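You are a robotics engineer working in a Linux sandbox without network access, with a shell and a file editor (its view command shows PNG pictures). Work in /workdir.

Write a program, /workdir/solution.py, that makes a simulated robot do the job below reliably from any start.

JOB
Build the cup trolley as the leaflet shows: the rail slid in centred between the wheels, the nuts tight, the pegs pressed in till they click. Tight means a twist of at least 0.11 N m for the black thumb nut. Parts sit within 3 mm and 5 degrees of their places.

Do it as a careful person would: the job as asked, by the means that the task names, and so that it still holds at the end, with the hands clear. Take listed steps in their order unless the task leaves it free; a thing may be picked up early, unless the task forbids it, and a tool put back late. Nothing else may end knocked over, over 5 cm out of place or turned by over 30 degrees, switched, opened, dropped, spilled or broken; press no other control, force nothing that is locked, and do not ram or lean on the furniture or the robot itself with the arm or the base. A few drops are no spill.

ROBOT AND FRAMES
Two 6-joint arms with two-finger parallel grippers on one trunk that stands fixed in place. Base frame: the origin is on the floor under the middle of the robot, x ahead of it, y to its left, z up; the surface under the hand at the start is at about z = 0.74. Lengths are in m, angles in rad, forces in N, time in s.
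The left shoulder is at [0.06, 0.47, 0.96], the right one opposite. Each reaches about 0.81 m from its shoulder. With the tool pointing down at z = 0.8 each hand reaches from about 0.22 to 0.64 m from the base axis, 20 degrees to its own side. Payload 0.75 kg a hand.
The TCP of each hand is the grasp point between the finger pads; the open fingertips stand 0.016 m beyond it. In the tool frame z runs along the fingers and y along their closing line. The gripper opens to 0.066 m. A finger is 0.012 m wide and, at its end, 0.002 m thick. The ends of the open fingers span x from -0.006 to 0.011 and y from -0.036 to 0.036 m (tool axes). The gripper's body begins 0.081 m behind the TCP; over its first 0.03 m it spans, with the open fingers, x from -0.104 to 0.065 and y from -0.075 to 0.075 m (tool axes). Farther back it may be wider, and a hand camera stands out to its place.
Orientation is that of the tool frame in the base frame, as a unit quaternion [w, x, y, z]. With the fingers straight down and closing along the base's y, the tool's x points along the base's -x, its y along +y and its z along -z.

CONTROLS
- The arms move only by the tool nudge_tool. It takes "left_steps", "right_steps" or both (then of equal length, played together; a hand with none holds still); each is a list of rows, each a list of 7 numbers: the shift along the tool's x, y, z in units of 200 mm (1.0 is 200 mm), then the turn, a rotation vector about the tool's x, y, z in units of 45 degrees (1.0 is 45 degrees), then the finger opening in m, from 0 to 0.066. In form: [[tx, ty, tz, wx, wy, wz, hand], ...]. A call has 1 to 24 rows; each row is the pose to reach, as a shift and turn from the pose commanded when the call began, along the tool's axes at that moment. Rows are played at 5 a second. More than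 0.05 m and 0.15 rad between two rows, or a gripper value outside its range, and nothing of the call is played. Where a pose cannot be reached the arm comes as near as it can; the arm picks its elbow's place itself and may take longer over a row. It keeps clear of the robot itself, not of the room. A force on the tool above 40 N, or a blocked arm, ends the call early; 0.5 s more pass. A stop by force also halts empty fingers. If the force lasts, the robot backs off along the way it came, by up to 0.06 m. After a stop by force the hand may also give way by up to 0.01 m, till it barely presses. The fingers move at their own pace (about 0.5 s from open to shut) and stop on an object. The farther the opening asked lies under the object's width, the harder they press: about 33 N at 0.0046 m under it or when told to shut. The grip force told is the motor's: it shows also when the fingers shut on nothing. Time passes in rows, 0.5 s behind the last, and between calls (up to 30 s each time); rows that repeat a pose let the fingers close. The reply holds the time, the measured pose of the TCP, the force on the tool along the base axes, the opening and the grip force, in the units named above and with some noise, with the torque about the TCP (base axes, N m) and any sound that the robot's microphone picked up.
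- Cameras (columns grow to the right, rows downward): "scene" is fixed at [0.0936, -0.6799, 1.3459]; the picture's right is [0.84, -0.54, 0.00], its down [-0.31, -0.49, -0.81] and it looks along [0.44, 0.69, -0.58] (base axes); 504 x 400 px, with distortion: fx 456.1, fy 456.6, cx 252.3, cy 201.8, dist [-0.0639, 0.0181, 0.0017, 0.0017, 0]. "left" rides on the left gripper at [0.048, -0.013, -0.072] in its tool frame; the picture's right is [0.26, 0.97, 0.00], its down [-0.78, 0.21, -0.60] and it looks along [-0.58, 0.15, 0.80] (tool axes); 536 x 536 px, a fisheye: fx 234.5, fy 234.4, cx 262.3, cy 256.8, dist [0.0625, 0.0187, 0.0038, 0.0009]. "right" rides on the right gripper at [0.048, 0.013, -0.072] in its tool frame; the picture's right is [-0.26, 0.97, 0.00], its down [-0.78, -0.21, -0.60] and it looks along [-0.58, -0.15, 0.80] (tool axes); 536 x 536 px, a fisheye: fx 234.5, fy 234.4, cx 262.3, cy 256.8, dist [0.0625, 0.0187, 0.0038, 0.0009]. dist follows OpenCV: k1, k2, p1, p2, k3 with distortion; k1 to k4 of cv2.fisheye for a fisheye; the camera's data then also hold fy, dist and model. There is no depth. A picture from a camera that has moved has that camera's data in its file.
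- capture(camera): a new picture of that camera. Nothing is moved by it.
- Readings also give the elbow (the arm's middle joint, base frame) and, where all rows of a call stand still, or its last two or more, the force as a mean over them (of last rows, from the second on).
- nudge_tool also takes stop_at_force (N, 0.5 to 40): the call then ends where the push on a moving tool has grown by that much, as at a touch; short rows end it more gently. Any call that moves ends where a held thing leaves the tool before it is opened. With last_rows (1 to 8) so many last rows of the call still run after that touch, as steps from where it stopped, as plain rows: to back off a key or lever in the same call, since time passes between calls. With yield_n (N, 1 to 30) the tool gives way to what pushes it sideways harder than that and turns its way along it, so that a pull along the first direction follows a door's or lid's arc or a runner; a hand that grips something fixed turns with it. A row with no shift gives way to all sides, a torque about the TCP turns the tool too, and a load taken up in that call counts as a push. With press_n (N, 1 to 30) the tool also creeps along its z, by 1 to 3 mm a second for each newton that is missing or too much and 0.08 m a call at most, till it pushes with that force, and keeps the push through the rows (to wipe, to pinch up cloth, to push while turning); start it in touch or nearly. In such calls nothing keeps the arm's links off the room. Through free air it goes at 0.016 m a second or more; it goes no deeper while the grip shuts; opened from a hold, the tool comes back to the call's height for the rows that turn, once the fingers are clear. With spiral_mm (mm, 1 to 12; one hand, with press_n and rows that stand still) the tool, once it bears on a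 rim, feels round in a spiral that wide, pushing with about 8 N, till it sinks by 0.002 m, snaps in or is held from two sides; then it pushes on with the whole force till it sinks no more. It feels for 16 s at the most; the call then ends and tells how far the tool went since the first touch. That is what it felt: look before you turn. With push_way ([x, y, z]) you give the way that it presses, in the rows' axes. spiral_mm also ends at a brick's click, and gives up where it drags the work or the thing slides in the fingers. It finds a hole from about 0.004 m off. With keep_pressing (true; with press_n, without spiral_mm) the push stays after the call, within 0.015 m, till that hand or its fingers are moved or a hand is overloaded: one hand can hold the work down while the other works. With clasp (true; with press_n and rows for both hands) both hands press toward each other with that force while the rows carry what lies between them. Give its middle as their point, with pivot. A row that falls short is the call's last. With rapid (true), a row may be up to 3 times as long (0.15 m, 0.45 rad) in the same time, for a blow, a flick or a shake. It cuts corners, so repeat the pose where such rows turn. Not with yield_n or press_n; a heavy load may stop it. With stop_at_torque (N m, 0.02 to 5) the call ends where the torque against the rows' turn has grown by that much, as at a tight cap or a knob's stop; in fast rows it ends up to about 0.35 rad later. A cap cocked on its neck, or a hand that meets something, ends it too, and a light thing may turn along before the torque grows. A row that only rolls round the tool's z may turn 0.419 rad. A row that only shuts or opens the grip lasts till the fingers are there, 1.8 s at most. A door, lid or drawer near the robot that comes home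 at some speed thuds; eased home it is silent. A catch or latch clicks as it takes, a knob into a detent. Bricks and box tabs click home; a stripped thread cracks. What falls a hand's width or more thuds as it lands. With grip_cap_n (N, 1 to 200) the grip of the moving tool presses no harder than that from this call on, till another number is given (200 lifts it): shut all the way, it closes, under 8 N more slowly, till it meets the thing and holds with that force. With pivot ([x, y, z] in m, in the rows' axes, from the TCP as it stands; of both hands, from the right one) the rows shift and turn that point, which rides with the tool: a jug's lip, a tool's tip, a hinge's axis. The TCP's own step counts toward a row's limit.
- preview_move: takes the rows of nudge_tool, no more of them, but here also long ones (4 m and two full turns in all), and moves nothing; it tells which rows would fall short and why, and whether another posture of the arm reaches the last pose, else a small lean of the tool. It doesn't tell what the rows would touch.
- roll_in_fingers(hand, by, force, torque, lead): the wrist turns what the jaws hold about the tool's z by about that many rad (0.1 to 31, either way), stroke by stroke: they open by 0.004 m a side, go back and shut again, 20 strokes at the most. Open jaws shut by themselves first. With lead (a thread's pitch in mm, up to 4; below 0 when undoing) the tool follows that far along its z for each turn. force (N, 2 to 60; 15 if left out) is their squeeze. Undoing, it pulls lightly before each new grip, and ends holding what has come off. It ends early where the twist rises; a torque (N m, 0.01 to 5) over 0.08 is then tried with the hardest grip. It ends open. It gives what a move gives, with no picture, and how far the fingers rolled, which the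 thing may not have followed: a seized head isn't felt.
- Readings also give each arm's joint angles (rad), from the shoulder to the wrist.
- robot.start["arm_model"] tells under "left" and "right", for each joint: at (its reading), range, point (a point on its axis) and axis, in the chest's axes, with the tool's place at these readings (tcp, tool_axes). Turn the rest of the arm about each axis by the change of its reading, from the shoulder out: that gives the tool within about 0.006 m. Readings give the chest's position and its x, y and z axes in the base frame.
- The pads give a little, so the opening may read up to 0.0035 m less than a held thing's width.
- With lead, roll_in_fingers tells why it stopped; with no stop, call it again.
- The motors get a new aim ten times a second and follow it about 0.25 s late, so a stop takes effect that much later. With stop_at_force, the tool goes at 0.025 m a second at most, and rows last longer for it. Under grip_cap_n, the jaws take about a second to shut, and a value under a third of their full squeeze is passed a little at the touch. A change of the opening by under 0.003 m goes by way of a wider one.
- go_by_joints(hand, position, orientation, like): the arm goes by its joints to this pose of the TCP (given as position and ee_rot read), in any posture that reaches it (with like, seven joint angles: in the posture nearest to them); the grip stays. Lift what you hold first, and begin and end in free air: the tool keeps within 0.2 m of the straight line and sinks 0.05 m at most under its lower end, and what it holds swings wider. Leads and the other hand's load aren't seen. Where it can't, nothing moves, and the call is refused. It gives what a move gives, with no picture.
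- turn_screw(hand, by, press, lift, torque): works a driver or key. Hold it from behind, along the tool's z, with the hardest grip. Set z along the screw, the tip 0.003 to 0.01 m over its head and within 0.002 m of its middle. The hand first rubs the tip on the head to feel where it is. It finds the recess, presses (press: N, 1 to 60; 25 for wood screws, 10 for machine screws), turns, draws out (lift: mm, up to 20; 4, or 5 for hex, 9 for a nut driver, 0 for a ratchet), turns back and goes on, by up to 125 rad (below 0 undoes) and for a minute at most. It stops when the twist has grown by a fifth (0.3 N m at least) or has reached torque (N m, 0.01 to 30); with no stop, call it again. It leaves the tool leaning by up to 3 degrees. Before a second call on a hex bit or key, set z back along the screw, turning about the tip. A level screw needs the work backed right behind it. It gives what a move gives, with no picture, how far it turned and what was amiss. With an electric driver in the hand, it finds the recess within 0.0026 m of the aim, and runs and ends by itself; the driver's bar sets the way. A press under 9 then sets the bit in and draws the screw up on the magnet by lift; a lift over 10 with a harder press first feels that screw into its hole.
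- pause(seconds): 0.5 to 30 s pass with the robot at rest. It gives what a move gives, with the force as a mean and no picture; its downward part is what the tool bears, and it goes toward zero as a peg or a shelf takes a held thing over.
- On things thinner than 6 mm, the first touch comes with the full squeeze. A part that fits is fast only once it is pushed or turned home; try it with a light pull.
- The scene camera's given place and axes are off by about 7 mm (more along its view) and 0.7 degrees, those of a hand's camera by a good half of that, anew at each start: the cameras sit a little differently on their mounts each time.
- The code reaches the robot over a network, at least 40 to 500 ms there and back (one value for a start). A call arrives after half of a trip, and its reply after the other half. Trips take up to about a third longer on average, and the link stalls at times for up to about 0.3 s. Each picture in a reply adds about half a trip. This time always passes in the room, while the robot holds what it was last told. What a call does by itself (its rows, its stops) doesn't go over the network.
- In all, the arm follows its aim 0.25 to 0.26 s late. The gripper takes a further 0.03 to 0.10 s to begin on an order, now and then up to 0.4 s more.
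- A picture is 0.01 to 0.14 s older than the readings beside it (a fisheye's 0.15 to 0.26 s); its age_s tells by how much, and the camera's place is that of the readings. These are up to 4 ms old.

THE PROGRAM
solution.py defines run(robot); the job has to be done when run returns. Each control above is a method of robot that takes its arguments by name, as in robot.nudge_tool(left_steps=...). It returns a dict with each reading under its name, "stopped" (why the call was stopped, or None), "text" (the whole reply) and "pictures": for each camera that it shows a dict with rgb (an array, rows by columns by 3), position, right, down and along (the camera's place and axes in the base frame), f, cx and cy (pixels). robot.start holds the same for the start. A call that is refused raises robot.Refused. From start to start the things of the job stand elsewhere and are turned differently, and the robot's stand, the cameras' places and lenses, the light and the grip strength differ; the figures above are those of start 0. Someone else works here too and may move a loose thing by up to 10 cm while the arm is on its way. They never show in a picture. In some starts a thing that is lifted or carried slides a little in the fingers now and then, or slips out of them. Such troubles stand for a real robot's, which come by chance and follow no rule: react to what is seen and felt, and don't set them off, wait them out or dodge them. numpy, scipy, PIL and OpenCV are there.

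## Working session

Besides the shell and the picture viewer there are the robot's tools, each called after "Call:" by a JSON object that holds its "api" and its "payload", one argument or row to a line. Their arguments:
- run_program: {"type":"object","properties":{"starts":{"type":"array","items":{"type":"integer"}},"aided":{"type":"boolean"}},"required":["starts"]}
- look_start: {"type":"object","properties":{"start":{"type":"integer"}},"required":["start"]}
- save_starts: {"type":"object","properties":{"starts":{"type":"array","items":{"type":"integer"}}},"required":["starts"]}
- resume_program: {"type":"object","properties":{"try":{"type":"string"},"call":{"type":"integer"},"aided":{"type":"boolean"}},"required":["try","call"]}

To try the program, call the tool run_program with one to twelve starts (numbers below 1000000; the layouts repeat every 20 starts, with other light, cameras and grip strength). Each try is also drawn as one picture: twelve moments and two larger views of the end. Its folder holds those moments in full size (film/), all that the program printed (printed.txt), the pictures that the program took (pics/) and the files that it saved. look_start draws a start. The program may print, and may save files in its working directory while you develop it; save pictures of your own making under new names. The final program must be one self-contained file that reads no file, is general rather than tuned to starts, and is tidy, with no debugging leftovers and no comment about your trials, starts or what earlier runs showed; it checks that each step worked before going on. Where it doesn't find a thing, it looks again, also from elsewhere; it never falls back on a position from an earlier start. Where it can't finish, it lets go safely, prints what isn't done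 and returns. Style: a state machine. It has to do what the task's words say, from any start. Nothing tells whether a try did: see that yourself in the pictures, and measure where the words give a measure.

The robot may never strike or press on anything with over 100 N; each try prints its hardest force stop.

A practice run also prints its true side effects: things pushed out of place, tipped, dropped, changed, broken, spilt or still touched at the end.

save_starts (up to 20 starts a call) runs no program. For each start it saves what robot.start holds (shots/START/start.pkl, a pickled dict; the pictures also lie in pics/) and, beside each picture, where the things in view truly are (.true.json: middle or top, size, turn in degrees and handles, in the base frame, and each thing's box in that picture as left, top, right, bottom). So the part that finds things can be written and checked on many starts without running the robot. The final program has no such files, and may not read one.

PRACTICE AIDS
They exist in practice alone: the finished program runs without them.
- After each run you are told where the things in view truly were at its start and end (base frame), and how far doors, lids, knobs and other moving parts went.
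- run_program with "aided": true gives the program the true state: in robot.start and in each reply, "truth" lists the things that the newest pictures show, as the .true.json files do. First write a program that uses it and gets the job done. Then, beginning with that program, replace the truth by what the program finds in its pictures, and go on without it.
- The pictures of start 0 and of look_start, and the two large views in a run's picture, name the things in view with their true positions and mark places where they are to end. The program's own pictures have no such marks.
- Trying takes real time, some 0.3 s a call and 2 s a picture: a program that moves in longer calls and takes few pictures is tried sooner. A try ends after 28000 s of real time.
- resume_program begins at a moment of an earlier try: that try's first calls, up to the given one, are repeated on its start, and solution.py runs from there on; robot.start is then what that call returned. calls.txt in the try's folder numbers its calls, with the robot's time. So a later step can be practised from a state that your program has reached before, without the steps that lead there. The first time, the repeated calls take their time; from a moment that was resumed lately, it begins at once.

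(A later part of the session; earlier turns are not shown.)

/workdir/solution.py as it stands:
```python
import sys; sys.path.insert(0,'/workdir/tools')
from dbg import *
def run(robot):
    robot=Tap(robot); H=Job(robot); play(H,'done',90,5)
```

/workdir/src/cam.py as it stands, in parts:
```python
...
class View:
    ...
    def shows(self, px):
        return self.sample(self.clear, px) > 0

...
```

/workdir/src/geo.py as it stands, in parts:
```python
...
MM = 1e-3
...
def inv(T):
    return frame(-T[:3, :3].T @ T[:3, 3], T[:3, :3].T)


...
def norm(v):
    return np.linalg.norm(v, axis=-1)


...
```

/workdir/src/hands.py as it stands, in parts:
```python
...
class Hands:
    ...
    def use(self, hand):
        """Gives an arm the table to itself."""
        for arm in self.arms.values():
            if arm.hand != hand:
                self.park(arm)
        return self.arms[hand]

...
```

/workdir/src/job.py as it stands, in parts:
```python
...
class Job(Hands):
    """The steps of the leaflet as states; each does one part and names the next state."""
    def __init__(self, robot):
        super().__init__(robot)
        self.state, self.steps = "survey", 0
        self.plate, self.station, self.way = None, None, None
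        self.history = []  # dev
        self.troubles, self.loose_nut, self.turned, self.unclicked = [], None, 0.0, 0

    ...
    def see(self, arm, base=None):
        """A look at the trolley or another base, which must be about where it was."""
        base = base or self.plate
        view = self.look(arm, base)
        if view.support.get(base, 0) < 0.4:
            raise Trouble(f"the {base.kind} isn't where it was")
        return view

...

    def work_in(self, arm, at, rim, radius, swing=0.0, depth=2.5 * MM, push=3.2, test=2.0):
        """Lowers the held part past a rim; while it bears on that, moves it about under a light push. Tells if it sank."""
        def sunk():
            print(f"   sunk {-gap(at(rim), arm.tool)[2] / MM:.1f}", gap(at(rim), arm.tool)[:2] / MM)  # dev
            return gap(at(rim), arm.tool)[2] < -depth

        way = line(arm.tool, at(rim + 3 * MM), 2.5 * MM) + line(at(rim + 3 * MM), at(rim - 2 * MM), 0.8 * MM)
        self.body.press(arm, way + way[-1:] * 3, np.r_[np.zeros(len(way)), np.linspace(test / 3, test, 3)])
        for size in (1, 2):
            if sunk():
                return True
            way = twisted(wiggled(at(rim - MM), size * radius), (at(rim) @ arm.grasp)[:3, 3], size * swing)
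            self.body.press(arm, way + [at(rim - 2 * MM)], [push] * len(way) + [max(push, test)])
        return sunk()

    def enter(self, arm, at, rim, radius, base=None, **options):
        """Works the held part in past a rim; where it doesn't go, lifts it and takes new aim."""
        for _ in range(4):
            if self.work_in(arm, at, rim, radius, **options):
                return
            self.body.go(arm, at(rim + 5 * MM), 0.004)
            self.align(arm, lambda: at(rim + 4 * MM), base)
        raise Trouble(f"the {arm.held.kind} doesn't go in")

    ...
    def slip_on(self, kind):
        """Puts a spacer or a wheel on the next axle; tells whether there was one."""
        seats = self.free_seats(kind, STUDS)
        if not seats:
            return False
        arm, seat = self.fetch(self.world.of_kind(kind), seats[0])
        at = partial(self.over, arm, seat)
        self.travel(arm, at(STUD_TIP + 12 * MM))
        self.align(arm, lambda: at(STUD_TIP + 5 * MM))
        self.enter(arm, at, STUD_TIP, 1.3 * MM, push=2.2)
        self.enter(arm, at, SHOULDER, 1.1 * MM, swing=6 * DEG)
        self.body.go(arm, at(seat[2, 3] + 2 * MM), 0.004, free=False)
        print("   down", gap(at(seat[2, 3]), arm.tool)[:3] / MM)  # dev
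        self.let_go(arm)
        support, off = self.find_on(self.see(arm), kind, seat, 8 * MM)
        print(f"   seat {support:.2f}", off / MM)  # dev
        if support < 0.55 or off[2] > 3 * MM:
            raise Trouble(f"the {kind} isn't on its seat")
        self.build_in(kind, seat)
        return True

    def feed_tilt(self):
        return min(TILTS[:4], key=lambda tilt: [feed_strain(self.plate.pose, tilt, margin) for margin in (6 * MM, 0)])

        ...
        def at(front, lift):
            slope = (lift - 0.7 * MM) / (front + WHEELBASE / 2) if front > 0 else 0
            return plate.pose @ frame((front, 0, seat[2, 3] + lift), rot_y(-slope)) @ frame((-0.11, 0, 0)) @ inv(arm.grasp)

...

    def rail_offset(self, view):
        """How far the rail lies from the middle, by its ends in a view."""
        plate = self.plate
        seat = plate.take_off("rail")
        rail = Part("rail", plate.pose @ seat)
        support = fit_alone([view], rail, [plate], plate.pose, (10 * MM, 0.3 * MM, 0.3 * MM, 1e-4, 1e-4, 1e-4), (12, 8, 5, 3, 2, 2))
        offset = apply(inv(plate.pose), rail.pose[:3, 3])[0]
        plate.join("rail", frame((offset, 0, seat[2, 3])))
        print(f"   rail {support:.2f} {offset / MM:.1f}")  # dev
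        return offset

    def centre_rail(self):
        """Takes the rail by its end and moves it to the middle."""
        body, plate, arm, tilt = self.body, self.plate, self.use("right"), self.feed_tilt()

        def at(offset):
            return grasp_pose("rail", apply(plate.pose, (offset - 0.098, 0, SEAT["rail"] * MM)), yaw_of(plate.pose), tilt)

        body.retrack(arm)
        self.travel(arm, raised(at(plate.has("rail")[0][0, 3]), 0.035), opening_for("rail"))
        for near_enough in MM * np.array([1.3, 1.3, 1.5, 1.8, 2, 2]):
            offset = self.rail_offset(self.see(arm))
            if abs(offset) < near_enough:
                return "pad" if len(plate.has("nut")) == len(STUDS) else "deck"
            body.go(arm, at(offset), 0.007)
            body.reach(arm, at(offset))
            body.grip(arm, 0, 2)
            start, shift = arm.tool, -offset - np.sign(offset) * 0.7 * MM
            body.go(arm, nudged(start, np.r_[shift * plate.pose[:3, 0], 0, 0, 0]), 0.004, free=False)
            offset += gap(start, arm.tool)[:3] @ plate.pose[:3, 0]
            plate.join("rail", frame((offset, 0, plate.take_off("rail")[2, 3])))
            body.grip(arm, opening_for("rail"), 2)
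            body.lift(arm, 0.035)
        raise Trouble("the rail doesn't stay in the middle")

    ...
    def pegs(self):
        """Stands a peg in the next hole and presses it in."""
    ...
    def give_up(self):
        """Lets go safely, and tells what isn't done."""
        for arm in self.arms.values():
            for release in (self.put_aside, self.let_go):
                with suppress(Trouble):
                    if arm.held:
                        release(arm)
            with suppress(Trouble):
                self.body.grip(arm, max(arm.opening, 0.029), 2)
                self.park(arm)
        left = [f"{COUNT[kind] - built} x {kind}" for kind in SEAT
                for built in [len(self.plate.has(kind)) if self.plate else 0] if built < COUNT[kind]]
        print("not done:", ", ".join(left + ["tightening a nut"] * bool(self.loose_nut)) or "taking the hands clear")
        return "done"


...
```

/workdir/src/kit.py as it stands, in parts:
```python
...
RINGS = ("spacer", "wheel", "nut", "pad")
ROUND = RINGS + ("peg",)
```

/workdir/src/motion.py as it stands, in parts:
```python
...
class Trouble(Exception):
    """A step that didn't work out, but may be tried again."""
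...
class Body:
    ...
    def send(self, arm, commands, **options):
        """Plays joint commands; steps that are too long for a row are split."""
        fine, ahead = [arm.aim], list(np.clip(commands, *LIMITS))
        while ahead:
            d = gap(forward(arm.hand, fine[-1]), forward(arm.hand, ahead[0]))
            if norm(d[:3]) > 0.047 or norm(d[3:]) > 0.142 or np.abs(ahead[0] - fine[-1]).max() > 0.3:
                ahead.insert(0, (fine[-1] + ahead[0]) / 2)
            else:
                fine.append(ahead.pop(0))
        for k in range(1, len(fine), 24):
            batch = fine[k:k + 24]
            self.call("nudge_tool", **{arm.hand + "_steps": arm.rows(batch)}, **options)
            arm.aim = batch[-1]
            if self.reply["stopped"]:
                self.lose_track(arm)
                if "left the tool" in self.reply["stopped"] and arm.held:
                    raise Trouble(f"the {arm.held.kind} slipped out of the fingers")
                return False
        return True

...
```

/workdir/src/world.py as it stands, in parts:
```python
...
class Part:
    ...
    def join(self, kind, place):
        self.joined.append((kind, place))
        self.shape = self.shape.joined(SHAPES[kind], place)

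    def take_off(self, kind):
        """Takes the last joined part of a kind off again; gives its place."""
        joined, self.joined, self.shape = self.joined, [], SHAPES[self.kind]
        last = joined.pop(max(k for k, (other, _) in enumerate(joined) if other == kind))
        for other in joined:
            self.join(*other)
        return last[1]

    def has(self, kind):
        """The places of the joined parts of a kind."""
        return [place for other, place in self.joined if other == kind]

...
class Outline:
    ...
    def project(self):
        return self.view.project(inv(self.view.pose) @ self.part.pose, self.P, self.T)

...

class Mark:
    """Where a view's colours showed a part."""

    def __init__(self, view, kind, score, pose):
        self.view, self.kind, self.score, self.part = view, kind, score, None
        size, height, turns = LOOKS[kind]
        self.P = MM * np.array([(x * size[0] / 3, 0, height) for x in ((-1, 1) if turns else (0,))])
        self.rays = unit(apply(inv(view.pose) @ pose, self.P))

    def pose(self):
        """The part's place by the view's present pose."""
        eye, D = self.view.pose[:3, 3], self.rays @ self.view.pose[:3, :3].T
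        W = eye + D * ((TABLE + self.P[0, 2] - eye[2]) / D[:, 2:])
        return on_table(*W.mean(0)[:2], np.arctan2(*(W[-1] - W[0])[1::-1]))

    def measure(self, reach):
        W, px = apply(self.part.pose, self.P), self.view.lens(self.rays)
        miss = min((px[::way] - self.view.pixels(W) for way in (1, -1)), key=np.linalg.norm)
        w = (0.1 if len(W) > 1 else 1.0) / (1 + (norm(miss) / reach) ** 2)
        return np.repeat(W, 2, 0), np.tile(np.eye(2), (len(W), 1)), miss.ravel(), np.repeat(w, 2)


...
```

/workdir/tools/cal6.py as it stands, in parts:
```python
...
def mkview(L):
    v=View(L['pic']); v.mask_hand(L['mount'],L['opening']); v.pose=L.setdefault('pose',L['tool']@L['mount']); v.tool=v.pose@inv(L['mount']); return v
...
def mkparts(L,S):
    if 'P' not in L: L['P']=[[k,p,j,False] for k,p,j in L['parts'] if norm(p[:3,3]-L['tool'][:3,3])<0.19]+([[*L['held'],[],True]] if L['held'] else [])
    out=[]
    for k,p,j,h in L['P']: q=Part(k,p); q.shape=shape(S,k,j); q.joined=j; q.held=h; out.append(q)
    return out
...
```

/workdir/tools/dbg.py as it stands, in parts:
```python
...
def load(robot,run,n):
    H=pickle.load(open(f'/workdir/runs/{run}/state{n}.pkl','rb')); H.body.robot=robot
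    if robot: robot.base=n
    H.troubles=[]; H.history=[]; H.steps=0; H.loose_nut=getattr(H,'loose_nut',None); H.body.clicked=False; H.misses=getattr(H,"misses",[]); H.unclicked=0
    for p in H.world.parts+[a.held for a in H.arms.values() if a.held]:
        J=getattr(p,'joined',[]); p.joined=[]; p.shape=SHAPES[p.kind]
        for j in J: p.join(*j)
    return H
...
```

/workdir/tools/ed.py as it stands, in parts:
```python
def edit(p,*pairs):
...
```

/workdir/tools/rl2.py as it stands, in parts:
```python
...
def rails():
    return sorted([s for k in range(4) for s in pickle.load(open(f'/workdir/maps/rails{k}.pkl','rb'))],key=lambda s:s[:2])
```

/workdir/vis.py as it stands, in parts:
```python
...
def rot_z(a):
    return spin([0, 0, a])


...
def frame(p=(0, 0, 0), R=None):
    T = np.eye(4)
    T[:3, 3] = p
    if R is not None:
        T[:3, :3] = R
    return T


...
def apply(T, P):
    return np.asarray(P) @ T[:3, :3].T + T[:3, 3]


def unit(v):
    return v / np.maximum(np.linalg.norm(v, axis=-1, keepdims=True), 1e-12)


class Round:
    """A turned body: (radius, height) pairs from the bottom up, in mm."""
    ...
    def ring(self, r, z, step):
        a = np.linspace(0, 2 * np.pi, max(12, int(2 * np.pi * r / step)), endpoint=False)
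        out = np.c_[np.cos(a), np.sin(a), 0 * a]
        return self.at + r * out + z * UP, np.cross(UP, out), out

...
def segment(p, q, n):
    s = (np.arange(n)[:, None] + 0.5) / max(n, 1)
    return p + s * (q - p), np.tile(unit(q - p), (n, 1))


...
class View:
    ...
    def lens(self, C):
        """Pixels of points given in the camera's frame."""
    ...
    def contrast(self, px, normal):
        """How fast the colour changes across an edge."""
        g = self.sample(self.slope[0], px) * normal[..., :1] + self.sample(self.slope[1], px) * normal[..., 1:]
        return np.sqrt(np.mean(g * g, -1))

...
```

```bash
cd /workdir; export PYTHONPATH=$PYTHONPATH:/workdir/tools OMP_NUM_THREADS=1 OPENBLAS_NUM_THREADS=1
cat tools/ed.py; cat > /tmp/e1.py <<'E'
from ed import edit
edit('src/kit.py',('''ROUND = RINGS + ("peg",)
''','''ROUND = RINGS + ("peg",)


def rail_profile(step=0.4 * MM):
    """The edges of the rail's end face, four V slots round a bore, as points and tangents about its middle."""
    side = MM * np.array([(-9.8, 10), (-5.2, 10), (-2, 7.3), (-2, 6), (2, 6), (2, 7.3), (5.2, 10), (9.8, 10)])
    corners = [np.c_[side, np.zeros(len(side))] @ rot_z(k * np.pi / 2) for k in range(4)]
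    edges = [segment(p, q, int(norm(q - p) / step)) for Q in corners for p, q in zip(Q, Q[1:])]
    return [np.vstack([edge[k] for edge in edges + [Round.ring(2.1 * MM, 0, step)]])[:, ::-1] for k in (0, 1)]
'''))
edit('src/world.py',('''class Mark:
''','''def find_rail_end(view, face):
    """How far along the rail its end face lies from a pose; before it, how much that place stands out in a view."""
    (P, T), seen = rail_profile(), inv(view.pose) @ face
    px, normal = view.project(seen, P, T)
    along, across = (view.lens(apply(seen, P + 1e-4 * way)) - px for way in (np.eye(3)[0], T))
    weights = norm(across) * np.abs(np.sum(normal * unit(along), 1))
    shifts = MM * np.stack(np.meshgrid(np.arange(-30, 30, 0.2), np.linspace(-1.5, 1.5, 7), [0]), -1).reshape(-1, 1, 3)
    px = view.lens(apply(seen, P + shifts))
    scores = (np.log1p(view.contrast(px, normal)) * view.shows(px)) @ weights / weights.sum()
    return scores.max() - np.median(scores), shifts[scores.argmax(), 0, 0]


class Mark:
'''))
edit('src/job.py',(('''    def rail_offset(self, view):''','''    def centre_rail(self):'''),'''    def rail_offset(self, view):
        """How far the rail lies from the middle, by its near end in a view."""
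        plate = self.plate
        seat = plate.has("rail")[0]
        clearness, shift = find_rail_end(view, plate.pose @ seat @ frame((-0.11, 0, 9 * MM)))
        print(f"   rail {clearness:.2f} {(seat[0, 3] + shift) / MM:.1f}")  # dev
        if clearness < 0.6:
            raise Trouble("the rail's end isn't to be seen")
        plate.join("rail", frame((shift, 0, 0)) @ plate.take_off("rail"))
        return seat[0, 3] + shift

'''))
E
python3 /tmp/e1.py; grep -n -A16 'def rail_offset' src/job.py
cat > /tmp/r9.py <<'E'
from rl2 import *
S=rails(); R=[]
rng=np.random.default_rng(0); t0=time.time()
for i,(d,n,e,t,pic,l) in enumerate(S):
    Pp=mkparts(l); plate=[p for p in Pp if p.kind=='plate'][0]; v=mkview(pic,l); seat=plate.take_off('rail'); off=rng.uniform(-20,20)*MM
    c,x=find_rail_end(v,plate.pose@frame((seat[0,3]-0.11+off,0,seat[2,3]+0.009)))
    c2,x2=find_rail_end(v,plate.pose@frame((seat[0,3]-0.11+0.042,0,seat[2,3]+0.009)))
    c3,x3=find_rail_end(v,plate.pose@frame((seat[0,3]-0.11-0.042,0,seat[2,3]+0.009)))
    R.append(((x+off+seat[0,3])/MM-t,c,c2,c3))
r=np.array(R); ok=np.isfinite(r[:,0]); print('mean %.2f sd %.2f max %.2f'%(r[ok,0].mean(),r[ok,0].std(),np.abs(r[ok,0]).max()),[np.round(np.percentile(r[:,k],[0,5,50,95,100]),2).tolist() for k in (1,2,3)],(time.time()-t0)/330)
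E
python3 /tmp/r9.py
```

```text
def edit(p,*pairs):
    p='/workdir/'+p; s=open(p).read()
    for a,b in pairs:
        if isinstance(a,tuple):
            i=s.index(a[0]); j=s.index(a[1],i) if a[1] else len(s); s=s[:i]+b+s[j:]
        else:
            assert s.count(a)==1,(p,a,s.count(a)); s=s.replace(a,b)
    open(p,'w').write(s)
353:    def rail_offset(self, view):
354-        """How far the rail lies from the middle, by its near end in a view."""
355-        plate = self.plate
356-        seat = plate.has("rail")[0]
357-        clearness, shift = find_rail_end(view, plate.pose @ seat @ frame((-0.11, 0, 9 * MM)))
358-        print(f"   rail {clearness:.2f} {(seat[0, 3] + shift) / MM:.1f}")  # dev
359-        if clearness < 0.6:
360-            raise Trouble("the rail's end isn't to be seen")
361-        plate.join("rail", frame((shift, 0, 0)) @ plate.take_off("rail"))
362-        return seat[0, 3] + shift
363-
364-    def centre_rail(self):
365-        """Takes the rail by its end and moves it to the middle."""
366-        body, plate, arm, tilt = self.body, self.plate, self.use("right"), self.feed_tilt()
367-
368-        def at(offset):
369-            return grasp_pose("rail", apply(plate.pose, (offset - 0.098, 0, SEAT["rail"] * MM)), yaw_of(plate.pose), tilt)
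mean -0.11 sd 0.35 max 1.03 [[0.87, 1.17, 1.7, 2.09, 2.16], [0.09, 0.13, 0.36, 0.6, 0.71], [0.19, 0.26, 0.39, 0.58, 0.7]] 0.06451234311768503
```

```bash
cd /workdir; export PYTHONPATH=$PYTHONPATH:/workdir/tools OMP_NUM_THREADS=1 OPENBLAS_NUM_THREADS=1
cat > /tmp/e1.py <<'E'
from ed import edit
edit('src/job.py',('''        """Takes the rail by its end and moves it to the middle."""
        body, plate, arm, tilt = self.body, self.plate, self.use("right"), self.feed_tilt()
''','''        """Takes the rail by its end and moves it to the middle; as it rolls easily, again after the nuts and the pegs."""
        body, plate, arm, tilt = self.body, self.plate, self.use("right"), max(self.feed_tilt(), TILTS[1])
'''),('''        for near_enough in MM * np.array([1.3, 1.3, 1.5, 1.8, 2, 2]):
            offset = self.rail_offset(self.see(arm))
            if abs(offset) < near_enough:
                return "pad" if len(plate.has("nut")) == len(STUDS) else "deck"
''','''        for near_enough in MM * np.array([1.7 if plate.has("peg") else 1.3, 1.3, 1.5, 1.8, 2, 2]):
            offset = self.rail_offset(self.see(arm))
            if abs(offset) < near_enough:
                self.centred = len(plate.has("peg")) == COUNT["peg"]
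                return "finish" if self.centred else "pad" if len(plate.has("nut")) == COUNT["nut"] else "deck"
'''),('''        if not seats:
            return "finish"
''','''        if not seats:
            return "centre_rail"
'''),('''self.troubles, self.loose_nut, self.turned, self.unclicked = [], None, 0.0, 0''','''self.troubles, self.loose_nut, self.turned, self.unclicked, self.centred = [], None, 0.0, 0, False'''),
('''        print("not done:", ", ".join(left + ["tightening a nut"] * bool(self.loose_nut)) or "taking the hands clear")
''','''        left += ["tightening a nut"] * bool(self.loose_nut) + ["the last check of the rail"] * (not self.centred)
        print("not done:", ", ".join(left) or "taking the hands clear")
'''))
E
python3 /tmp/e1.py; sed -i 's/H.unclicked=0/H.unclicked=0; H.centred=False/' tools/dbg.py; sed -n '/== 616 pad/,$p' runs/034_start126/log.txt | head -5;  grep -n 'pegs' runs/034_start126/log.txt
```

```text
299:== 613 pegs t 1168
313:== 631 pegs t 1197
336:pegs: the peg doesn't go in
350:== 693 pegs t 1336
366:== 713 pegs t 1392
380:== 732 pegs t 1431
```

```bash
cd /workdir; awk '/== [0-9]+ pegs/{f=1} f' runs/034_start126/log.txt | cut -c1-170 | head -120
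```

```text
== 613 pegs t 1168
  T plate[377,-54,28]y-58t0 spacer[384,-115,16]y-108t0 wheel[370,8,29]y-85t0 spacer[326,-20,16]y-114t0 wheel[384,-115,29]y-67t0 spacer[428,-88,16]y60t0 wheel[325,-20,29]y
 take peg [331.   78.7] right cost 5.1 tilt 10 head 18
 L615 r peg 0.83 [-0.2 -0.   0. ]
   at [-1.  -0.6 -0.5]
 L618 r peg 0.73 [-1.5  0.  -0. ]
 L621 r plate 0.80 [ 0.8 -0.3 -0.3] held 0.90 [ 0.1 -0.7 -0.   0.5  0.2 -0. ] w10.9
   sunk 3.3 [-0.2 -0.6]
 L625 r plate 0.76 [ 0.1 -0.2 -0. ] held 0.82 [ 0.9 -0.2 -0.2  0.2  1.7 -0. ] w10.9
   press 4 [-1.  -0.8 37.6]
   heard: snap
   press 6 [-0.7 -0.4 35.9]
 L631 r plate 0.82 [0.  0.2 0.1]
   lean (np.float64(0.93), array([-0.1, -0.3]))
== 631 pegs t 1197
  T plate[377,-54,28]y-58t0 spacer[384,-115,16]y-108t0 wheel[370,8,29]y-85t0 spacer[326,-20,16]y-114t0 wheel[384,-115,29]y-67t0 spacer[428,-88,16]y60t0 wheel[325,-20,29]y
 take peg [320.8 109.3] right cost 5.6 tilt 18 head 11
 L633 r peg 0.85 [-0.  -0.9  0.1]
   at [ 0.  -1.1  0.4]
 L636 r peg 0.79 [ 0.4 -0.1  0. ]
 L639 r plate 0.67 [ 0.6  0.3 -0.3] held 0.75 [-0.2 -0.   0.   0.  -0.3 -0. ] w10.5
   sunk -0.3 [0.7 0.6]
   sunk -0.6 [1.2 1.6]
   sunk -0.3 [0.7 0.9]
 L646 r plate 0.62 [0.2 0.4 0.3] held 0.89 [-0.2 -0.   0.   0.1 -0.3 -0. ] w10.5
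   sunk -0.9 [1.4 0.9]
   sunk -1.0 [1.2 1.4]
   sunk -0.9 [1.5 1.1]
 L653 r plate 0.64 [ 0.5 -0.  -0.1] held 0.95 [ 0.  -0.  -0.   0.1  0.1 -0. ] w10.5
   sunk -0.6 [ 0.9 -0.1]
   sunk -0.6 [1.9 2.4]
   sunk -0.7 [ 1.5 -1.1]
 L658 r plate 0.62 [-0.3  0.3  0. ] held 0.92 [-0. -0. -0.  0.  0. -0.] w10.5
   sunk -0.7 [1.5 0.5]
   sunk -0.9 [1.2 1.1]
   sunk -0.8 [2.  1.4]
 L663 r plate 0.62 [-0.  -0.4  0.1] held 0.91 [ 0.  -0.  -0.  -0.   0.1  0. ] w10.5
pegs: the peg doesn't go in
== 663 recover t 1280
  T plate[377,-54,28]y-58t0 spacer[384,-115,16]y-108t0 wheel[370,8,29]y-85t0 spacer[326,-20,16]y-114t0 wheel[384,-115,29]y-67t0 spacer[428,-88,16]y60t0 wheel[325,-20,29]y
 L665 r holder 0.80 [ 0.  -0.6  0.9] held 0.88 [-0.3 -0.1  0.1  0.1 -0.5 -0. ] w10.5
   sunk 7.7 [ 0.7 -1.7]
 L672 r peg 0.94 [-1.  -0.1 -0. ]
== 672 survey t 1296
  T plate[377,-54,28]y-58t0 spacer[384,-115,16]y-108t0 wheel[370,8,29]y-85t0 spacer[326,-20,16]y-114t0 wheel[384,-115,29]y-67t0 spacer[428,-88,16]y60t0 wheel[325,-20,29]y
   peg 0.96
   peg 0.87
== 693 nuts t 1336
  T plate[377,-54,28]y-58t0 spacer[384,-115,16]y-108t0 wheel[370,8,29]y-85t0 spacer[326,-20,16]y-114t0 wheel[384,-115,29]y-67t0 spacer[428,-88,16]y60t0 wheel[325,-20,29]y
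== 693 pad t 1336
  T plate[377,-54,28]y-58t0 spacer[384,-115,16]y-108t0 wheel[370,8,29]y-85t0 spacer[326,-20,16]y-114t0 wheel[384,-115,29]y-67t0 spacer[428,-88,16]y60t0 wheel[325,-20,29]y
== 693 pegs t 1336
  T plate[377,-54,28]y-58t0 spacer[384,-115,16]y-108t0 wheel[370,8,29]y-85t0 spacer[326,-20,16]y-114t0 wheel[384,-115,29]y-67t0 spacer[428,-88,16]y60t0 wheel[325,-20,29]y
 take peg [319.1 110.3] right cost 5.7 tilt 18 head 14
 L696 r peg 0.93 [ 0.4 -1.9  0. ]
   at [ 0.6 -0.7 -0.8]
 L699 r peg 0.76 [0.5 0.2 0. ]
 L702 r plate 0.70 [ 0.9  0.1 -0.1] held 0.79 [-0.1 -0.1  0.   0.  -0.1 -0. ] w10.4
   sunk -0.4 [-0.1  0.5]
   sunk -0.6 [0.7 2.2]
   sunk 2.4 [-0.  -1.4]
 L707 r plate 0.62 [ 0.6 -0.1 -0.3] held 0.83 [ 1.6 -0.1 -0.6  0.4  3.1 -0. ] w10.7
   press 4 [-0.3 -2.2 38. ]
   heard: snap
   press 6 [-0.2 -2.2 36.2]
 L713 r plate 0.75 [0.5 0.9 0.2]
   lean (np.float64(0.85), array([ 0.4, -0.2]))
== 713 pegs t 1392
  T plate[377,-54,28]y-58t0 spacer[384,-115,16]y-108t0 wheel[370,8,29]y-85t0 spacer[326,-20,16]y-114t0 wheel[384,-115,29]y-67t0 spacer[428,-88,16]y60t0 wheel[325,-20,29]y
 take peg [340.7  47.9] left cost 9.2 tilt 0 head 107
 L716 l peg 0.83 [ 0.3  0.7 -0. ]
   at [ 0.5 -0.3  0.4]
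 L719 l peg 0.67 [ 1.2 -0.9 -0. ]
 L722 l plate 0.79 [ 0.3 -0.8 -0.1] held 0.80 [ 1.9  0.2 -1.6 -0.6  0.5  0. ] w10.3
   sunk 0.8 [1.7 0. ]
   sunk 3.3 [-0.  -0.3]
 L727 l plate 0.72 [-0.2 -0.  -0.1] held 0.84 [ 1.6  0.2 -0.2  0.2  2.9 -0. ] w10.2
   heard: snap
   press 4 [-0.2  0.4 35.8]
 L732 l plate 0.83 [0.2 0.2 0.2]
   lean (np.float64(0.81), array([-0.1,  0.9]))
== 732 pegs t 1431
  T plate[377,-54,28]y-58t0 spacer[384,-115,16]y-108t0 wheel[370,8,29]y-85t0 spacer[326,-20,16]y-114t0 wheel[384,-115,29]y-67t0 spacer[428,-88,16]y60t0 spacer[369,7,16]y4
== 732 finish t 1431
  T plate[377,-54,28]y-58t0 spacer[384,-115,16]y-108t0 wheel[370,8,29]y-85t0 spacer[326,-20,16]y-114t0 wheel[384,-115,29]y-67t0 spacer[428,-88,16]y60t0 spacer[369,7,16]y4
the trolley is built
== 733 done t 1436
  T plate[377,-54,28]y-58t0 spacer[384,-115,16]y-108t0 wheel[370,8,29]y-85t0 spacer[326,-20,16]y-114t0 wheel[384,-115,29]y-67t0 spacer[428,-88,16]y60t0 spacer[369,7,16]y4
```

```bash
cd /workdir; cat > /tmp/e1.py <<'E'
from ed import edit
edit('src/job.py',('''    def work_in(self, arm, at, rim, radius, swing=0.0, depth=2.5 * MM, push=3.2, test=2.0):''','''    def work_in(self, arm, at, rim, radius, swing=0.0, depth=2.5 * MM, push=3.2, test=2.0, sizes=(1, 2)):'''),
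('''        for size in (1, 2):
''','''        for size in sizes:
'''),('''(at(rim) @ arm.grasp)[:3, 3], size * swing)''','''(at(rim) @ arm.grasp)[:3, 3], min(size, 2) * swing)'''),
('''where it doesn't go, lifts it and takes new aim."""
        for _ in range(4):
            if self.work_in(arm, at, rim, radius, **options):
''','''where it doesn't go, lifts it, takes new aim and feels wider."""
        for sizes in ((1, 2), (1, 2, 3), (2, 3, 4), (1.5, 2.5, 3.5)):
            if self.work_in(arm, at, rim, radius, sizes=sizes, **options):
'''))
E
PYTHONPATH=$PYTHONPATH:tools python3 /tmp/e1.py; for d in runs/02[4-9]_* runs/03*; do f=$d/log.txt; [ -f $f ] || f=$d/printed.txt; echo "$d: $(grep -E '^(survey|recover|search|set_plate|clear|spacers|wheels|rail|centre_rail|deck|nuts|tighten|pad|pegs): ' $f | cut -d: -f2 | sed 's/the //; s/ of the fingers//' | tr '\n' ';') $(grep -cE 'trolley is built' $f)"; done
```

```text
runs/024_start20:  spacer isn't on its seat; spacer isn't on its seat; spacer isn't on its seat; can't find spacer; can't find spacer; 0
runs/024_start21:  pad isn't where it was; arm was stopped on its way; arm was stopped on its way; arm was stopped on its way; arm was stopped on its way; 0
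runs/024_start22:  0
runs/024_start23:  arm was stopped on its way; arm was stopped on its way; arm was stopped on its way; arm was stopped on its way; arm was stopped on its way; 0
runs/024_start24:  a move was refused (row 11 steps farther than a row can; nothing moved); arm was stopped on its way; spacer isn't properly in the fingers; spacer isn't properly in the fingers; spacer isn't where it was put; 0
runs/024_start25:  wheel isn't where it was; arm was stopped on its way; can't find deck; can't find deck; can't find deck; 0
runs/025_start26:  rail isn't where it was; 0
runs/025_start27:  0
runs/025_start28:  spacer isn't on its seat; no way to bring spacer; no way to bring spacer; no way to bring spacer; no way to bring spacer; 0
runs/025_start29:  spacer isn't on its seat; no way to bring spacer; no way to bring spacer; no way to bring spacer; spacer isn't where it was; 0
runs/025_start40:  0
runs/025_start41:  0
runs/025_start43:  trolley isn't where it was; 0
runs/025_start44:  peg doesn't click in; peg isn't where it was put; peg isn't where it was; peg isn't where it was; peg doesn't click in; 0
runs/026_start42:  0
runs/026_start45:  peg doesn't go in; peg doesn't go in; peg doesn't go in; peg doesn't go in; 0
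runs/026_start46:  peg doesn't go in; peg doesn't click in; peg doesn't click in; peg doesn't go in; 0
runs/026_start47:  plate isn't where it was; holder isn't where it was; holder isn't where it was; holder isn't where it was; holder isn't where it was; 0
runs/027_start30:  spacer isn't where it was; 1
runs/027_start31:  wheel isn't where it was; 1
runs/027_start32:  1
runs/027_start33:  hand doesn't reach so far; hand doesn't reach so far; hand doesn't reach so far; hand doesn't reach so far; hand doesn't reach so far; hand doesn't reach so far; 0
runs/027_start34:  spacer isn't where it was; no way to bring spacer; no way to bring spacer; no way to bring spacer; no way to bring spacer; no way to bring spacer; 0
runs/027_start35:  plate isn't where it was put; nut isn't where it was; nut isn't where it was; nut isn't where it was; nut isn't where it was; hand doesn't reach so far; 0
runs/027_start36:  rail doesn't stay in the middle; 1
runs/027_start37:  arm was stopped on its way; 1
runs/028_start30:  0
runs/029_start30:  0
runs/030_start53:  there is no room to build trolley; there is no room to build trolley; there is no room to build trolley; there is no room to build trolley; there is no room to build trolley; there is no room to build trolley; 0
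runs/030_start54:  dropped; can't find spacer; can't find spacer; can't find spacer; 0
runs/030_start57:  spacer isn't where it was; peg holder is in the way; dropped; dropped; dropped; fingers missed the nut; fingers missed the nut; fingers missed the nut; fingers missed the nut; nut isn't where it was; 0
runs/030_start58:  spacer isn't where it was; dropped; dropped; dropped; dropped; dropped; dropped; dropped; dropped; dropped; 0
runs/030_start59:  dropped; can't find deck; can't find deck; can't find deck; can't find deck; can't find deck; 0
runs/030_start60:  dropped; dropped; dropped; spacer isn't where it was; dropped; dropped; dropped; dropped; dropped; dropped; 0
runs/030_start62:  dropped; dropped; dropped; spacer isn't where it was; spacer isn't where it was; no way to bring spacer; no way to bring spacer; no way to bring spacer; 0
runs/031_start63:  deck slipped out; 1
runs/031_start64:  1
runs/031_start68:  wheel isn't on its seat; wheel isn't where it was; wheel isn't where it was; can't find wheel; can't find wheel; can't find wheel; 0
runs/031_start69:  1
runs/031_start73:  no way to bring deck; no way to bring deck; no way to bring deck; no way to bring deck; no way to bring deck; no way to bring deck; 0
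runs/031_start74:  arm was stopped on its way; 1
runs/031_start75:  plate isn't where it was put; 1
runs/031_start77:  deck isn't where it was; peg doesn't go in; 1
runs/031_start78:  1
runs/031_start79:  1
runs/032_start88:  nut isn't where it was; peg doesn't go in; peg doesn't go in; peg doesn't go in; peg doesn't go in; peg doesn't go in; peg doesn't go in; peg isn't where it was; peg isn't where it was; peg isn't where it was; 0
runs/032_start93:  fingers missed the spacer; hand doesn't reach so far; peg isn't where it was; peg isn't where it was; peg isn't where it was; peg isn't where it was; peg isn't where it was; peg isn't where it was; peg isn't where it was; peg isn't where it was; 0
runs/033_start100:  wheel isn't where it was; 1
runs/033_start101:  spacer isn't where it was; 1
runs/033_start102:  spacer isn't where it was; 1
runs/033_start105:  spacer isn't where it was; 1
runs/033_start106:  1
runs/033_start107:  1
runs/033_start110:  wheel slipped out; 1
runs/033_start111:  1
runs/033_start112:  1
runs/033_start116:  1
runs/034_start123:  deck slipped out; deck slipped out; deck isn't where it was; 1
runs/034_start124:  wheel slipped out; wheel isn't where it was; 1
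runs/034_start126:  peg doesn't go in; 1
runs/034_start128:  1
runs/034_start129:  fingers missed the spacer; fingers missed the spacer; fingers missed the spacer; fingers missed the spacer; fingers missed the spacer; fingers missed the spacer; 0
runs/034_start133:  1
runs/034_start134:  nut isn't where it was; 1
runs/034_start135:  plate isn't where it was put; 1
runs/034_start137:  1
runs/034_start138:  wheel isn't where it was; 1
runs/034_start139:  pad isn't where it was; 1
```

```bash
cd /workdir; cat tools/dropper.py tools/sk.py tools/pk.py | head -120; cat tools/build.py
```

```text
import sys; sys.path.insert(0,'/workdir/tools')
from dbg import *
import hands, job
def rig(H,kinds,seed,p=1.0):
    rng=np.random.default_rng(seed); done={}
    def due(arm):
        k=arm.held and arm.held.kind
        return k in kinds and H.state.startswith(k) and done.get((k,len(H.plate.has(k))),0)<1
    def drop(arm):
        k=arm.held.kind; done[(k,len(H.plate.has(k)))]=1
        print('DROP',k,apply(inv(H.plate.pose),(arm.tool@arm.grasp)[:3,3])/MM); H.body.grip(arm,arm.width+0.008,3); H.body.grip(arm,0,2); H.history=[]
        raise Trouble('dropped')
    tr0=Hands.travel
    def travel(self,arm,T,opening=None):
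        if not due(arm): return tr0(self,arm,T,opening)
        f0=Body.follow
        def follow(b,a,way,**kw):
            Body.follow=f0; d=np.array([norm(W[:2,3]-way[-1][:2,3]) for W in way]); want=rng.choice([0,0,0.015,0.03,0.06])
            if want: k=int(np.argmax(d<want)); W=way[k]; way=way[:k]+[nudged(W,np.r_[rng.normal(0,0.004,2),0,0,0,0])]
            f0(b,a,way)
            if not want and a.held.kind!='deck': H.align(a,lambda:T)
            drop(a)
        Body.follow=follow
        try: tr0(self,arm,T,opening)
        finally: Body.follow=f0
    Hands.travel=travel
    h0=job.hunt
    def hunt(views,part,others):
        pickle.dump(([(v.rgb.astype(np.uint8),v.pose,v.clear,v.focal,v.centre,v.dist) for v in views],part.kind,part.pose,[(o.kind,o.pose,o.joined) for o in others],H.body.robot.truth),open(f'hunt{H.body.robot.n}.pkl','wb'))
        s=h0(views,part,others); t=[t for t in H.body.robot.truth if NAME.get(t['name'])==part.kind]
        print('   truth',[(apply(inv(H.plate.pose),t['centre'])/MM).round().tolist()+[t['tilt']] for t in t if norm(np.array(t['centre'][:2])-H.plate.xy)<0.2])
        cv2.imwrite(f'h_{H.body.robot.n}.png',np.hstack([crop(v,v.pixels(part.pose[:3,3]),110,1.8,[Outline(v,part).project()[0]],gamma=0.75) for v in views])); return s
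    job.hunt=hunt
def run(robot):
    robot=Tap(robot); H=Job(robot); s=int(os.getcwd().split('start')[-1])
    play(H,'spacers',20,5)
    if s%2==0: rig(H,('spacer','wheel','rail'),s); play(H,'deck',70,5)
    else:
        rig(H,('deck','nut','pad'),s); H.state='deck'
        t0=Job.tighten
        def tighten(self):
            if not self.loose_nut: return 'nuts'
            arm=self.loose_nut[0]; self.body.grip(arm,0.029); self.body.lift(arm,0.04); self.loose_nut=None; self.troubles=[]; return 'nuts'
        Job.tighten=tighten; Job.centre_rail=lambda self:'pad' if len(self.plate.has('nut'))==4 else 'deck'
        sv=Job.survey
        def survey(self):
            r=sv(self); return 'deck' if r=='set_plate' else r
        Job.survey=survey
        play(H,'pegs',70,5)
import sys,glob,re,collections
R=collections.defaultdict(list)
for pat in sys.argv[1:]:
  for f in sorted(glob.glob(f'/workdir/runs/{pat}_*/log.txt')):
    kind=None; seq=[]
    def flush():
        if kind and seq: R[(kind,hand)].append((f.split('/')[-2][4:].replace('start','s'),' '.join(seq)))
    for l in open(f):
        m=re.match(r' take (\w+) .* (left|right) cost .* tilt (\d+)',l)
        if m: flush(); kind,hand=m.group(1),m.group(2); seq=[f't{m.group(3)}']
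        m=re.match(r'   sunk (\S+)',l)
        if m: seq.append(m.group(1))
        elif l.startswith(' L') and len(seq)>1 and seq[-1]!='|': seq.append('|')
    flush()
for k in sorted(R):
    rows=[(a,b.rstrip(' |')) for a,b in R[k] if len(b.split())>1]
    if rows: print(k,len(rows)); print('   '+'; '.join(b for a,b in rows))
import sys,glob,re,numpy as np
for pat in sys.argv[1:]:
  rows=[]
  for f in sorted(glob.glob(f'/workdir/runs/{pat}_*/log.txt')):
    cur=None
    for l in open(f):
        if l.startswith(' take'): cur=dict(H=[],s=[],p=[],snap=None,run=f.split('/')[-2],take=l.split()) if 'take peg' in l else None; cur and rows.append(cur)
        if cur is None: continue
        m=re.search(r'plate .* held \S+ \[(.*)\]',l)
        if m: cur['H'].append([float(v) for v in m.group(1).split()]); 
        m=re.match(r'   sunk (\S+) \[(.*)\]',l)
        if m: cur['s'].append(float(m.group(1)))
        m=re.match(r'   press (\d+)',l)
        if m: cur['p'].append(int(m.group(1)))
  good=[r for r in rows if len(r['s'])==1 and len(r['H'])>=2]
  A=np.array([r['H'][0] for r in good]); B=np.array([r['H'][-1] for r in good])
  print(pat,len(rows),'first-try',len(good),'H0 mean',A.mean(0).round(1),'sd',A.std(0).round(1),'after mean',B.mean(0).round(1),'sd',B.std(0).round(1))
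  print('  forces',[max(r['p'],default=0) for r in rows])
  print('  x0,x1',[(r['H'][0][0],r['H'][-1][0]) for r in good])
import re,sys,py_compile
MODS='geo kit cam det kin world survey motion plan hands job'.split()
HEAD='''"""Builds the cup trolley as its leaflet shows.

The hand cameras find the parts by colour and outline; the same pictures tell how the soft arms differ from their
readings. A state machine then does the leaflet's steps one part at a time, and checks each before it goes on.
"""
'''
out=[HEAD]
for m in MODS:
    L=[l for l in open(f'/workdir/src/{m}.py').read().split('\n') if not re.match(r'from (%s) import \*'%'|'.join(MODS),l) and not l.rstrip().endswith('# dev')]
    out.append('\n'.join(L).strip('\n')+'\n\n')
s=out[0]+'\n'.join(out[1:]).rstrip()+'\n'
s=re.sub(r'\n\n\n+(    )',r'\n\n\1',s)
dst=sys.argv[1] if len(sys.argv)>1 else '/workdir/solution.py'
open(dst,'w').write(s); py_compile.compile(dst,doraise=True); print(dst,len(s.split('\n')),'lines, longest',max(map(len,s.split('\n'))))
```

```bash
cd /workdir; export PYTHONPATH=$PYTHONPATH:/workdir/tools OMP_NUM_THREADS=1 OPENBLAS_NUM_THREADS=1; cat tools/mock.py; python3 tools/build.py; grep -n 'dev\b' solution.py | head
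```

```text
"""kinematic mock: perfect perception, random disturbances; flushes out planning dead ends. usage: mock.py seed0 seed1"""
import sys; sys.path.insert(0,'/workdir/src')
import pickle, time, io, collections, json, contextlib
import job as J, hands as Hm, motion as M
from job import *
np.set_printoptions(linewidth=200,suppress=True,precision=1)
pic=json.load(open('/workdir/start0/pics/000_left.json')); pic['rgb']=np.zeros((536,536,3),np.uint8)
class FBody(Body):
    def __init__(s,H):
        s.H=H; s.world=H.world; s.clicked=False; s.arms={}
        for h in SIDE:
            a=Arm.__new__(Arm); a.hand=h; a.calibration=H.world.arms[h]; a.q=a.calibration.reading(lookout(h,0.28,0.42,0.98)); a.aim=a.q.copy()
            a.exact=True; a.opening=a.width=OPEN; a.held=a.grip=a.grasp=None; a.twist=0; s.arms[h]=a
    def retrack(s,arm): pass
    def follow(s,arm,poses,rest=2,free=True,**o):
        H=s.H; w=max(arm.opening,arm.width) if not arm.held else arm.width
        if not arm.held and arm.opening>0: arm.width=arm.opening
        pts=hand_points(w); worst={}; short=0; sat=0
        for T in poses:
            arm.q=np.clip(arm.calibration.reading(T),*LIMITS); A=arm.tool; short=max(short,norm(gap(A,T)[:3]))
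            if arm.held and arm.held.kind=='deck' and A[2,3]>TABLE+0.045: sat=max(sat,norm(A[:2,3]-shoulder(arm.hand)[:2]))
            for name,P in (('hand',apply(A,pts)),('held',apply(A@arm.grasp,underside(arm.held)) if arm.held else None)):
                if P is None: continue
                for t in H.things():
                    if isinstance(t,Part) and (norm(t.xy-A[:2,3])>0.3 or name=='held' and (t is H.plate or t.kind=='holder' and arm.held.kind=='peg')): continue
                    d=t.distance(P).min(); k=(name,getattr(t,'kind','ground'))
                    if d<worst.get(k,9): worst[k]=d
                worst[(name,'table')]=min(worst.get((name,'table'),9),P[:,2].min()-TABLE+(name=='held')*0.002)
        arm.aim=arm.q.copy()
        fn=[f.function for f in __import__('inspect').stack(0)[1:5]]
        for k,d in worst.items():
            if d<-0.5*MM and not (k==('hand','plate') and H.state in('nuts','tighten','centre_rail')and d>-3*MM): H.note(f'HIT {k} {d/MM:.0f} {arm.hand} {fn}')
        if short>3*MM: H.note(f'SHORT {short/MM:.0f} {arm.hand} {fn}')
        if sat>0.605: H.note(f'HEAVY {sat:.3f}')
        return True
    def press(s,arm,poses,forces):
        s.follow(arm,poses[:-1]+[raised(poses[-1],-1.5*MM)]); s.clicked=True; return True
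    def roll(s,arm,angle,**o): arm.q[5]=arm.aim[5]=angle; arm.twist=1
    def grip(s,arm,opening,rows=1): arm.opening=opening; arm.width=opening or (GRIPS[s.H.next_grip][0]-1)*MM
class V(View): pass
class Mock(Job):
    def __init__(s,seed):
        s.rng=rng=np.random.default_rng(seed); W,G=pickle.load(open(f'/workdir/maps/{seed%20}.pkl','rb')); s.G=G
        if not W.of_kind('holder'):
            h=W.add(Part('holder',on_table(0.292,0.175,100*DEG)))
            for x in PEG_ROW: W.add(Part('peg',h.pose@frame((x,0,0))))
        for p in W.parts: p.shape=SHAPES[p.kind]; p.joined=[]
        for a in W.arms.values(): a.errors=rng.multivariate_normal(np.zeros(8),a.prior())*0.7; a.slip=np.zeros(6)
        s.world=W; s.body=FBody(s); s.arms=s.body.arms; s.ground=None; s.lost=None; s.misses=[]
        s.state,s.steps='survey',0; s.plate=s.station=s.way=None; s.history=[]; s.troubles=[]; s.loose_nut=None; s.turned=0; s.unclicked=0
        s.notes=[]; s.takes=0; s.moved=set(rng.integers(1,22,2)); s.next_grip='nut'; s.log=[]
    def note(s,t):
        t=f'{s.state}: {t}'
        if t not in s.notes: s.notes.append(t)
    def look_round(s,aside):
        for hand,order in (('right',1),('left',-1)):
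            arm=s.use(hand)
            for place in LOOKOUTS[::order]: s.travel(arm,lookout(hand,*np.add(place,aside)),OPEN)
        return []
    def look(s,arm,*loose):
        v=V(pic); v.hand=arm.hand; v.support=collections.defaultdict(float,{p:0.9 for p in loose}); v.pose=arm.tool@arm.calibration.mount; v.mask_hand(arm.calibration.mount,arm.width)
        if arm.held: arm.held.pose=arm.tool@arm.grasp
        return v
    def take_hold(s,part,move):
        s.takes+=1; s.next_grip=move.grip
        if s.takes in s.moved and move.hand and not part.joined:
            group=[part] if part.kind!='peg' else s.world.of_kind('holder')+s.world.of_kind('peg'); p=group[0]; others=[o for o in s.world.parts if o not in group]
            for _ in range(60):
                d=np.r_[rot_z(s.rng.uniform(0,7))[:2,0]*s.rng.uniform(0.04,0.1),0,0,0,0]; T=nudged(p.pose,d); P=apply(T,underside(p))
                if min(o.distance(P).min() for o in others)>0.012 and s.G.cells(s.G.inside,P[:,:2]).min()>0.01 and P[:,0].min()>0.24:
                    for g in group: g.pose=nudged(g.pose,d)
                    s.log.append(f'moved {p.kind} {p.xy*1e3}'); raise Trouble('MOVED')
        arm=super().take_hold(part,move); T=arm.tool
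        s.log.append(f'take {part.kind} {part.xy*1e3} {arm.hand[0]} {move.grip} c{move.cost:.0f} t{np.arccos(min(1,-T[2,2]))/DEG:.0f}'); return arm
    def jolt(s,xy,yaw): s.plate.pose=nudged(s.plate.pose,np.r_[s.rng.normal(0,xy*MM,2),0,0,0,s.rng.normal(0,yaw*DEG)])
    def slide(s,plate,move,way): super().slide(plate,move,way); s.jolt(2,12 if move.grip=='axle' else 3); s.log.append(f'slid {plate.xy*1e3} {yaw_of(plate.pose)/DEG:.0f} st {s.station[:2,3]*1e3} {yaw_of(s.station)/DEG:.0f}')
    def build_in(s,kind,seat): super().build_in(kind,seat); s.jolt(0.7,0.8)
    def find_on(s,view,kind,seat,most): return 0.9,np.zeros(3)
    def right_way_round(s,view,seat): return seat@frame(R=rot_z(np.pi*s.rng.integers(2)))
    def rail_offset(s,view): return s.plate.has('rail')[0][0,3]
    def centre_rail(s): s.next_grip='rail'; return super().centre_rail()
    def tighten(s):
        s.next_grip='nut'; r=super().tighten(); s.jolt(0.7,2); return r
    def lean_of(s,*a): return 0
def one(seed):
    H=Mock(seed); J.survey=lambda world,views,wanted,trolley,misses:H.G; t=time.process_time(); out=io.StringIO()
    with contextlib.redirect_stdout(out):
        while H.state!='done':
            n=len(out.getvalue()); st=H.state; H.step()
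            for l in out.getvalue()[n:].splitlines():
                if l.startswith(st+':') or l.startswith(('not done','Traceback','  File')): H.log.append(l); 'MOVED' in l or H.notes.append(l)
    print(seed,'OK' if 'trolley is built' in out.getvalue() else 'FAIL',f'takes {H.takes} steps {H.steps} cpu {time.process_time()-t:.0f}',flush=True)
    for n in H.notes[:14]: print('    ',n,flush=True)
    open(f'/workdir/mock/{seed}.txt','w').write('\n'.join(H.log)+'\n'); return H
if __name__=='__main__':
    for seed in range(int(sys.argv[1]),int(sys.argv[2])): one(seed)
/workdir/solution.py 2355 lines, longest 138
```

```bash
cd /workdir; export PYTHONPATH=$PYTHONPATH:/workdir/tools OMP_NUM_THREADS=1 OPENBLAS_NUM_THREADS=1; sed -i 's/s.unclicked=0$/s.unclicked=0; s.centred=False/' tools/mock.py; (python3 tools/mock.py 2 4 > /tmp/m1.txt &  python3 tools/mock.py 13 15 > /tmp/m2.txt; wait); cat /tmp/m1.txt /tmp/m2.txt
cat > /tmp/r11.py <<'E'
from rl2 import *
S=rails()
d,n,e,t,pic,l=S[80]; P=mkparts(l); H=Job.__new__(Job); H.plate=[p for p in P if p.kind=='plate'][0]; print(d,n,e,t,H.rail_offset(mkview(pic,l)),H.plate.has('rail'))
E
python3 /tmp/r11.py
```

```text
2 OK takes 25 steps 45 cpu 38
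13 OK takes 27 steps 43 cpu 58
14 OK takes 24 steps 43 cpu 37
   rail 1.94 -3.1
034_start124 611 1.0 -3.14769225114524 -0.003118466663425649 [array([[ 1.,  0.,  0., -0.],
       [ 0.,  1.,  0.,  0.],
       [ 0.,  0.,  1.,  0.],
       [ 0.,  0.,  0.,  1.]])]
Traceback (most recent call last):
  File "/workdir/tools/mock.py", line 96, in <module>
    for seed in range(int(sys.argv[1]),int(sys.argv[2])): one(seed)
                                                          ~~~^^^^^^
  File "/workdir/tools/mock.py", line 86, in one
    H=Mock(seed); J.survey=lambda world,views,wanted,trolley,misses:H.G; t=time.process_time(); out=io.StringIO()
  File "/workdir/tools/mock.py", line 43, in __init__
    s.rng=rng=np.random.default_rng(seed); W,G=pickle.load(open(f'/workdir/maps/{seed%20}.pkl','rb')); s.G=G
                                                           ~~~~^^^^^^^^^^^^^^^^^^^^^^^^^^^^^^^^^^^^^
FileNotFoundError: [Errno 2] No such file or directory: '/workdir/maps/3.pkl'
```

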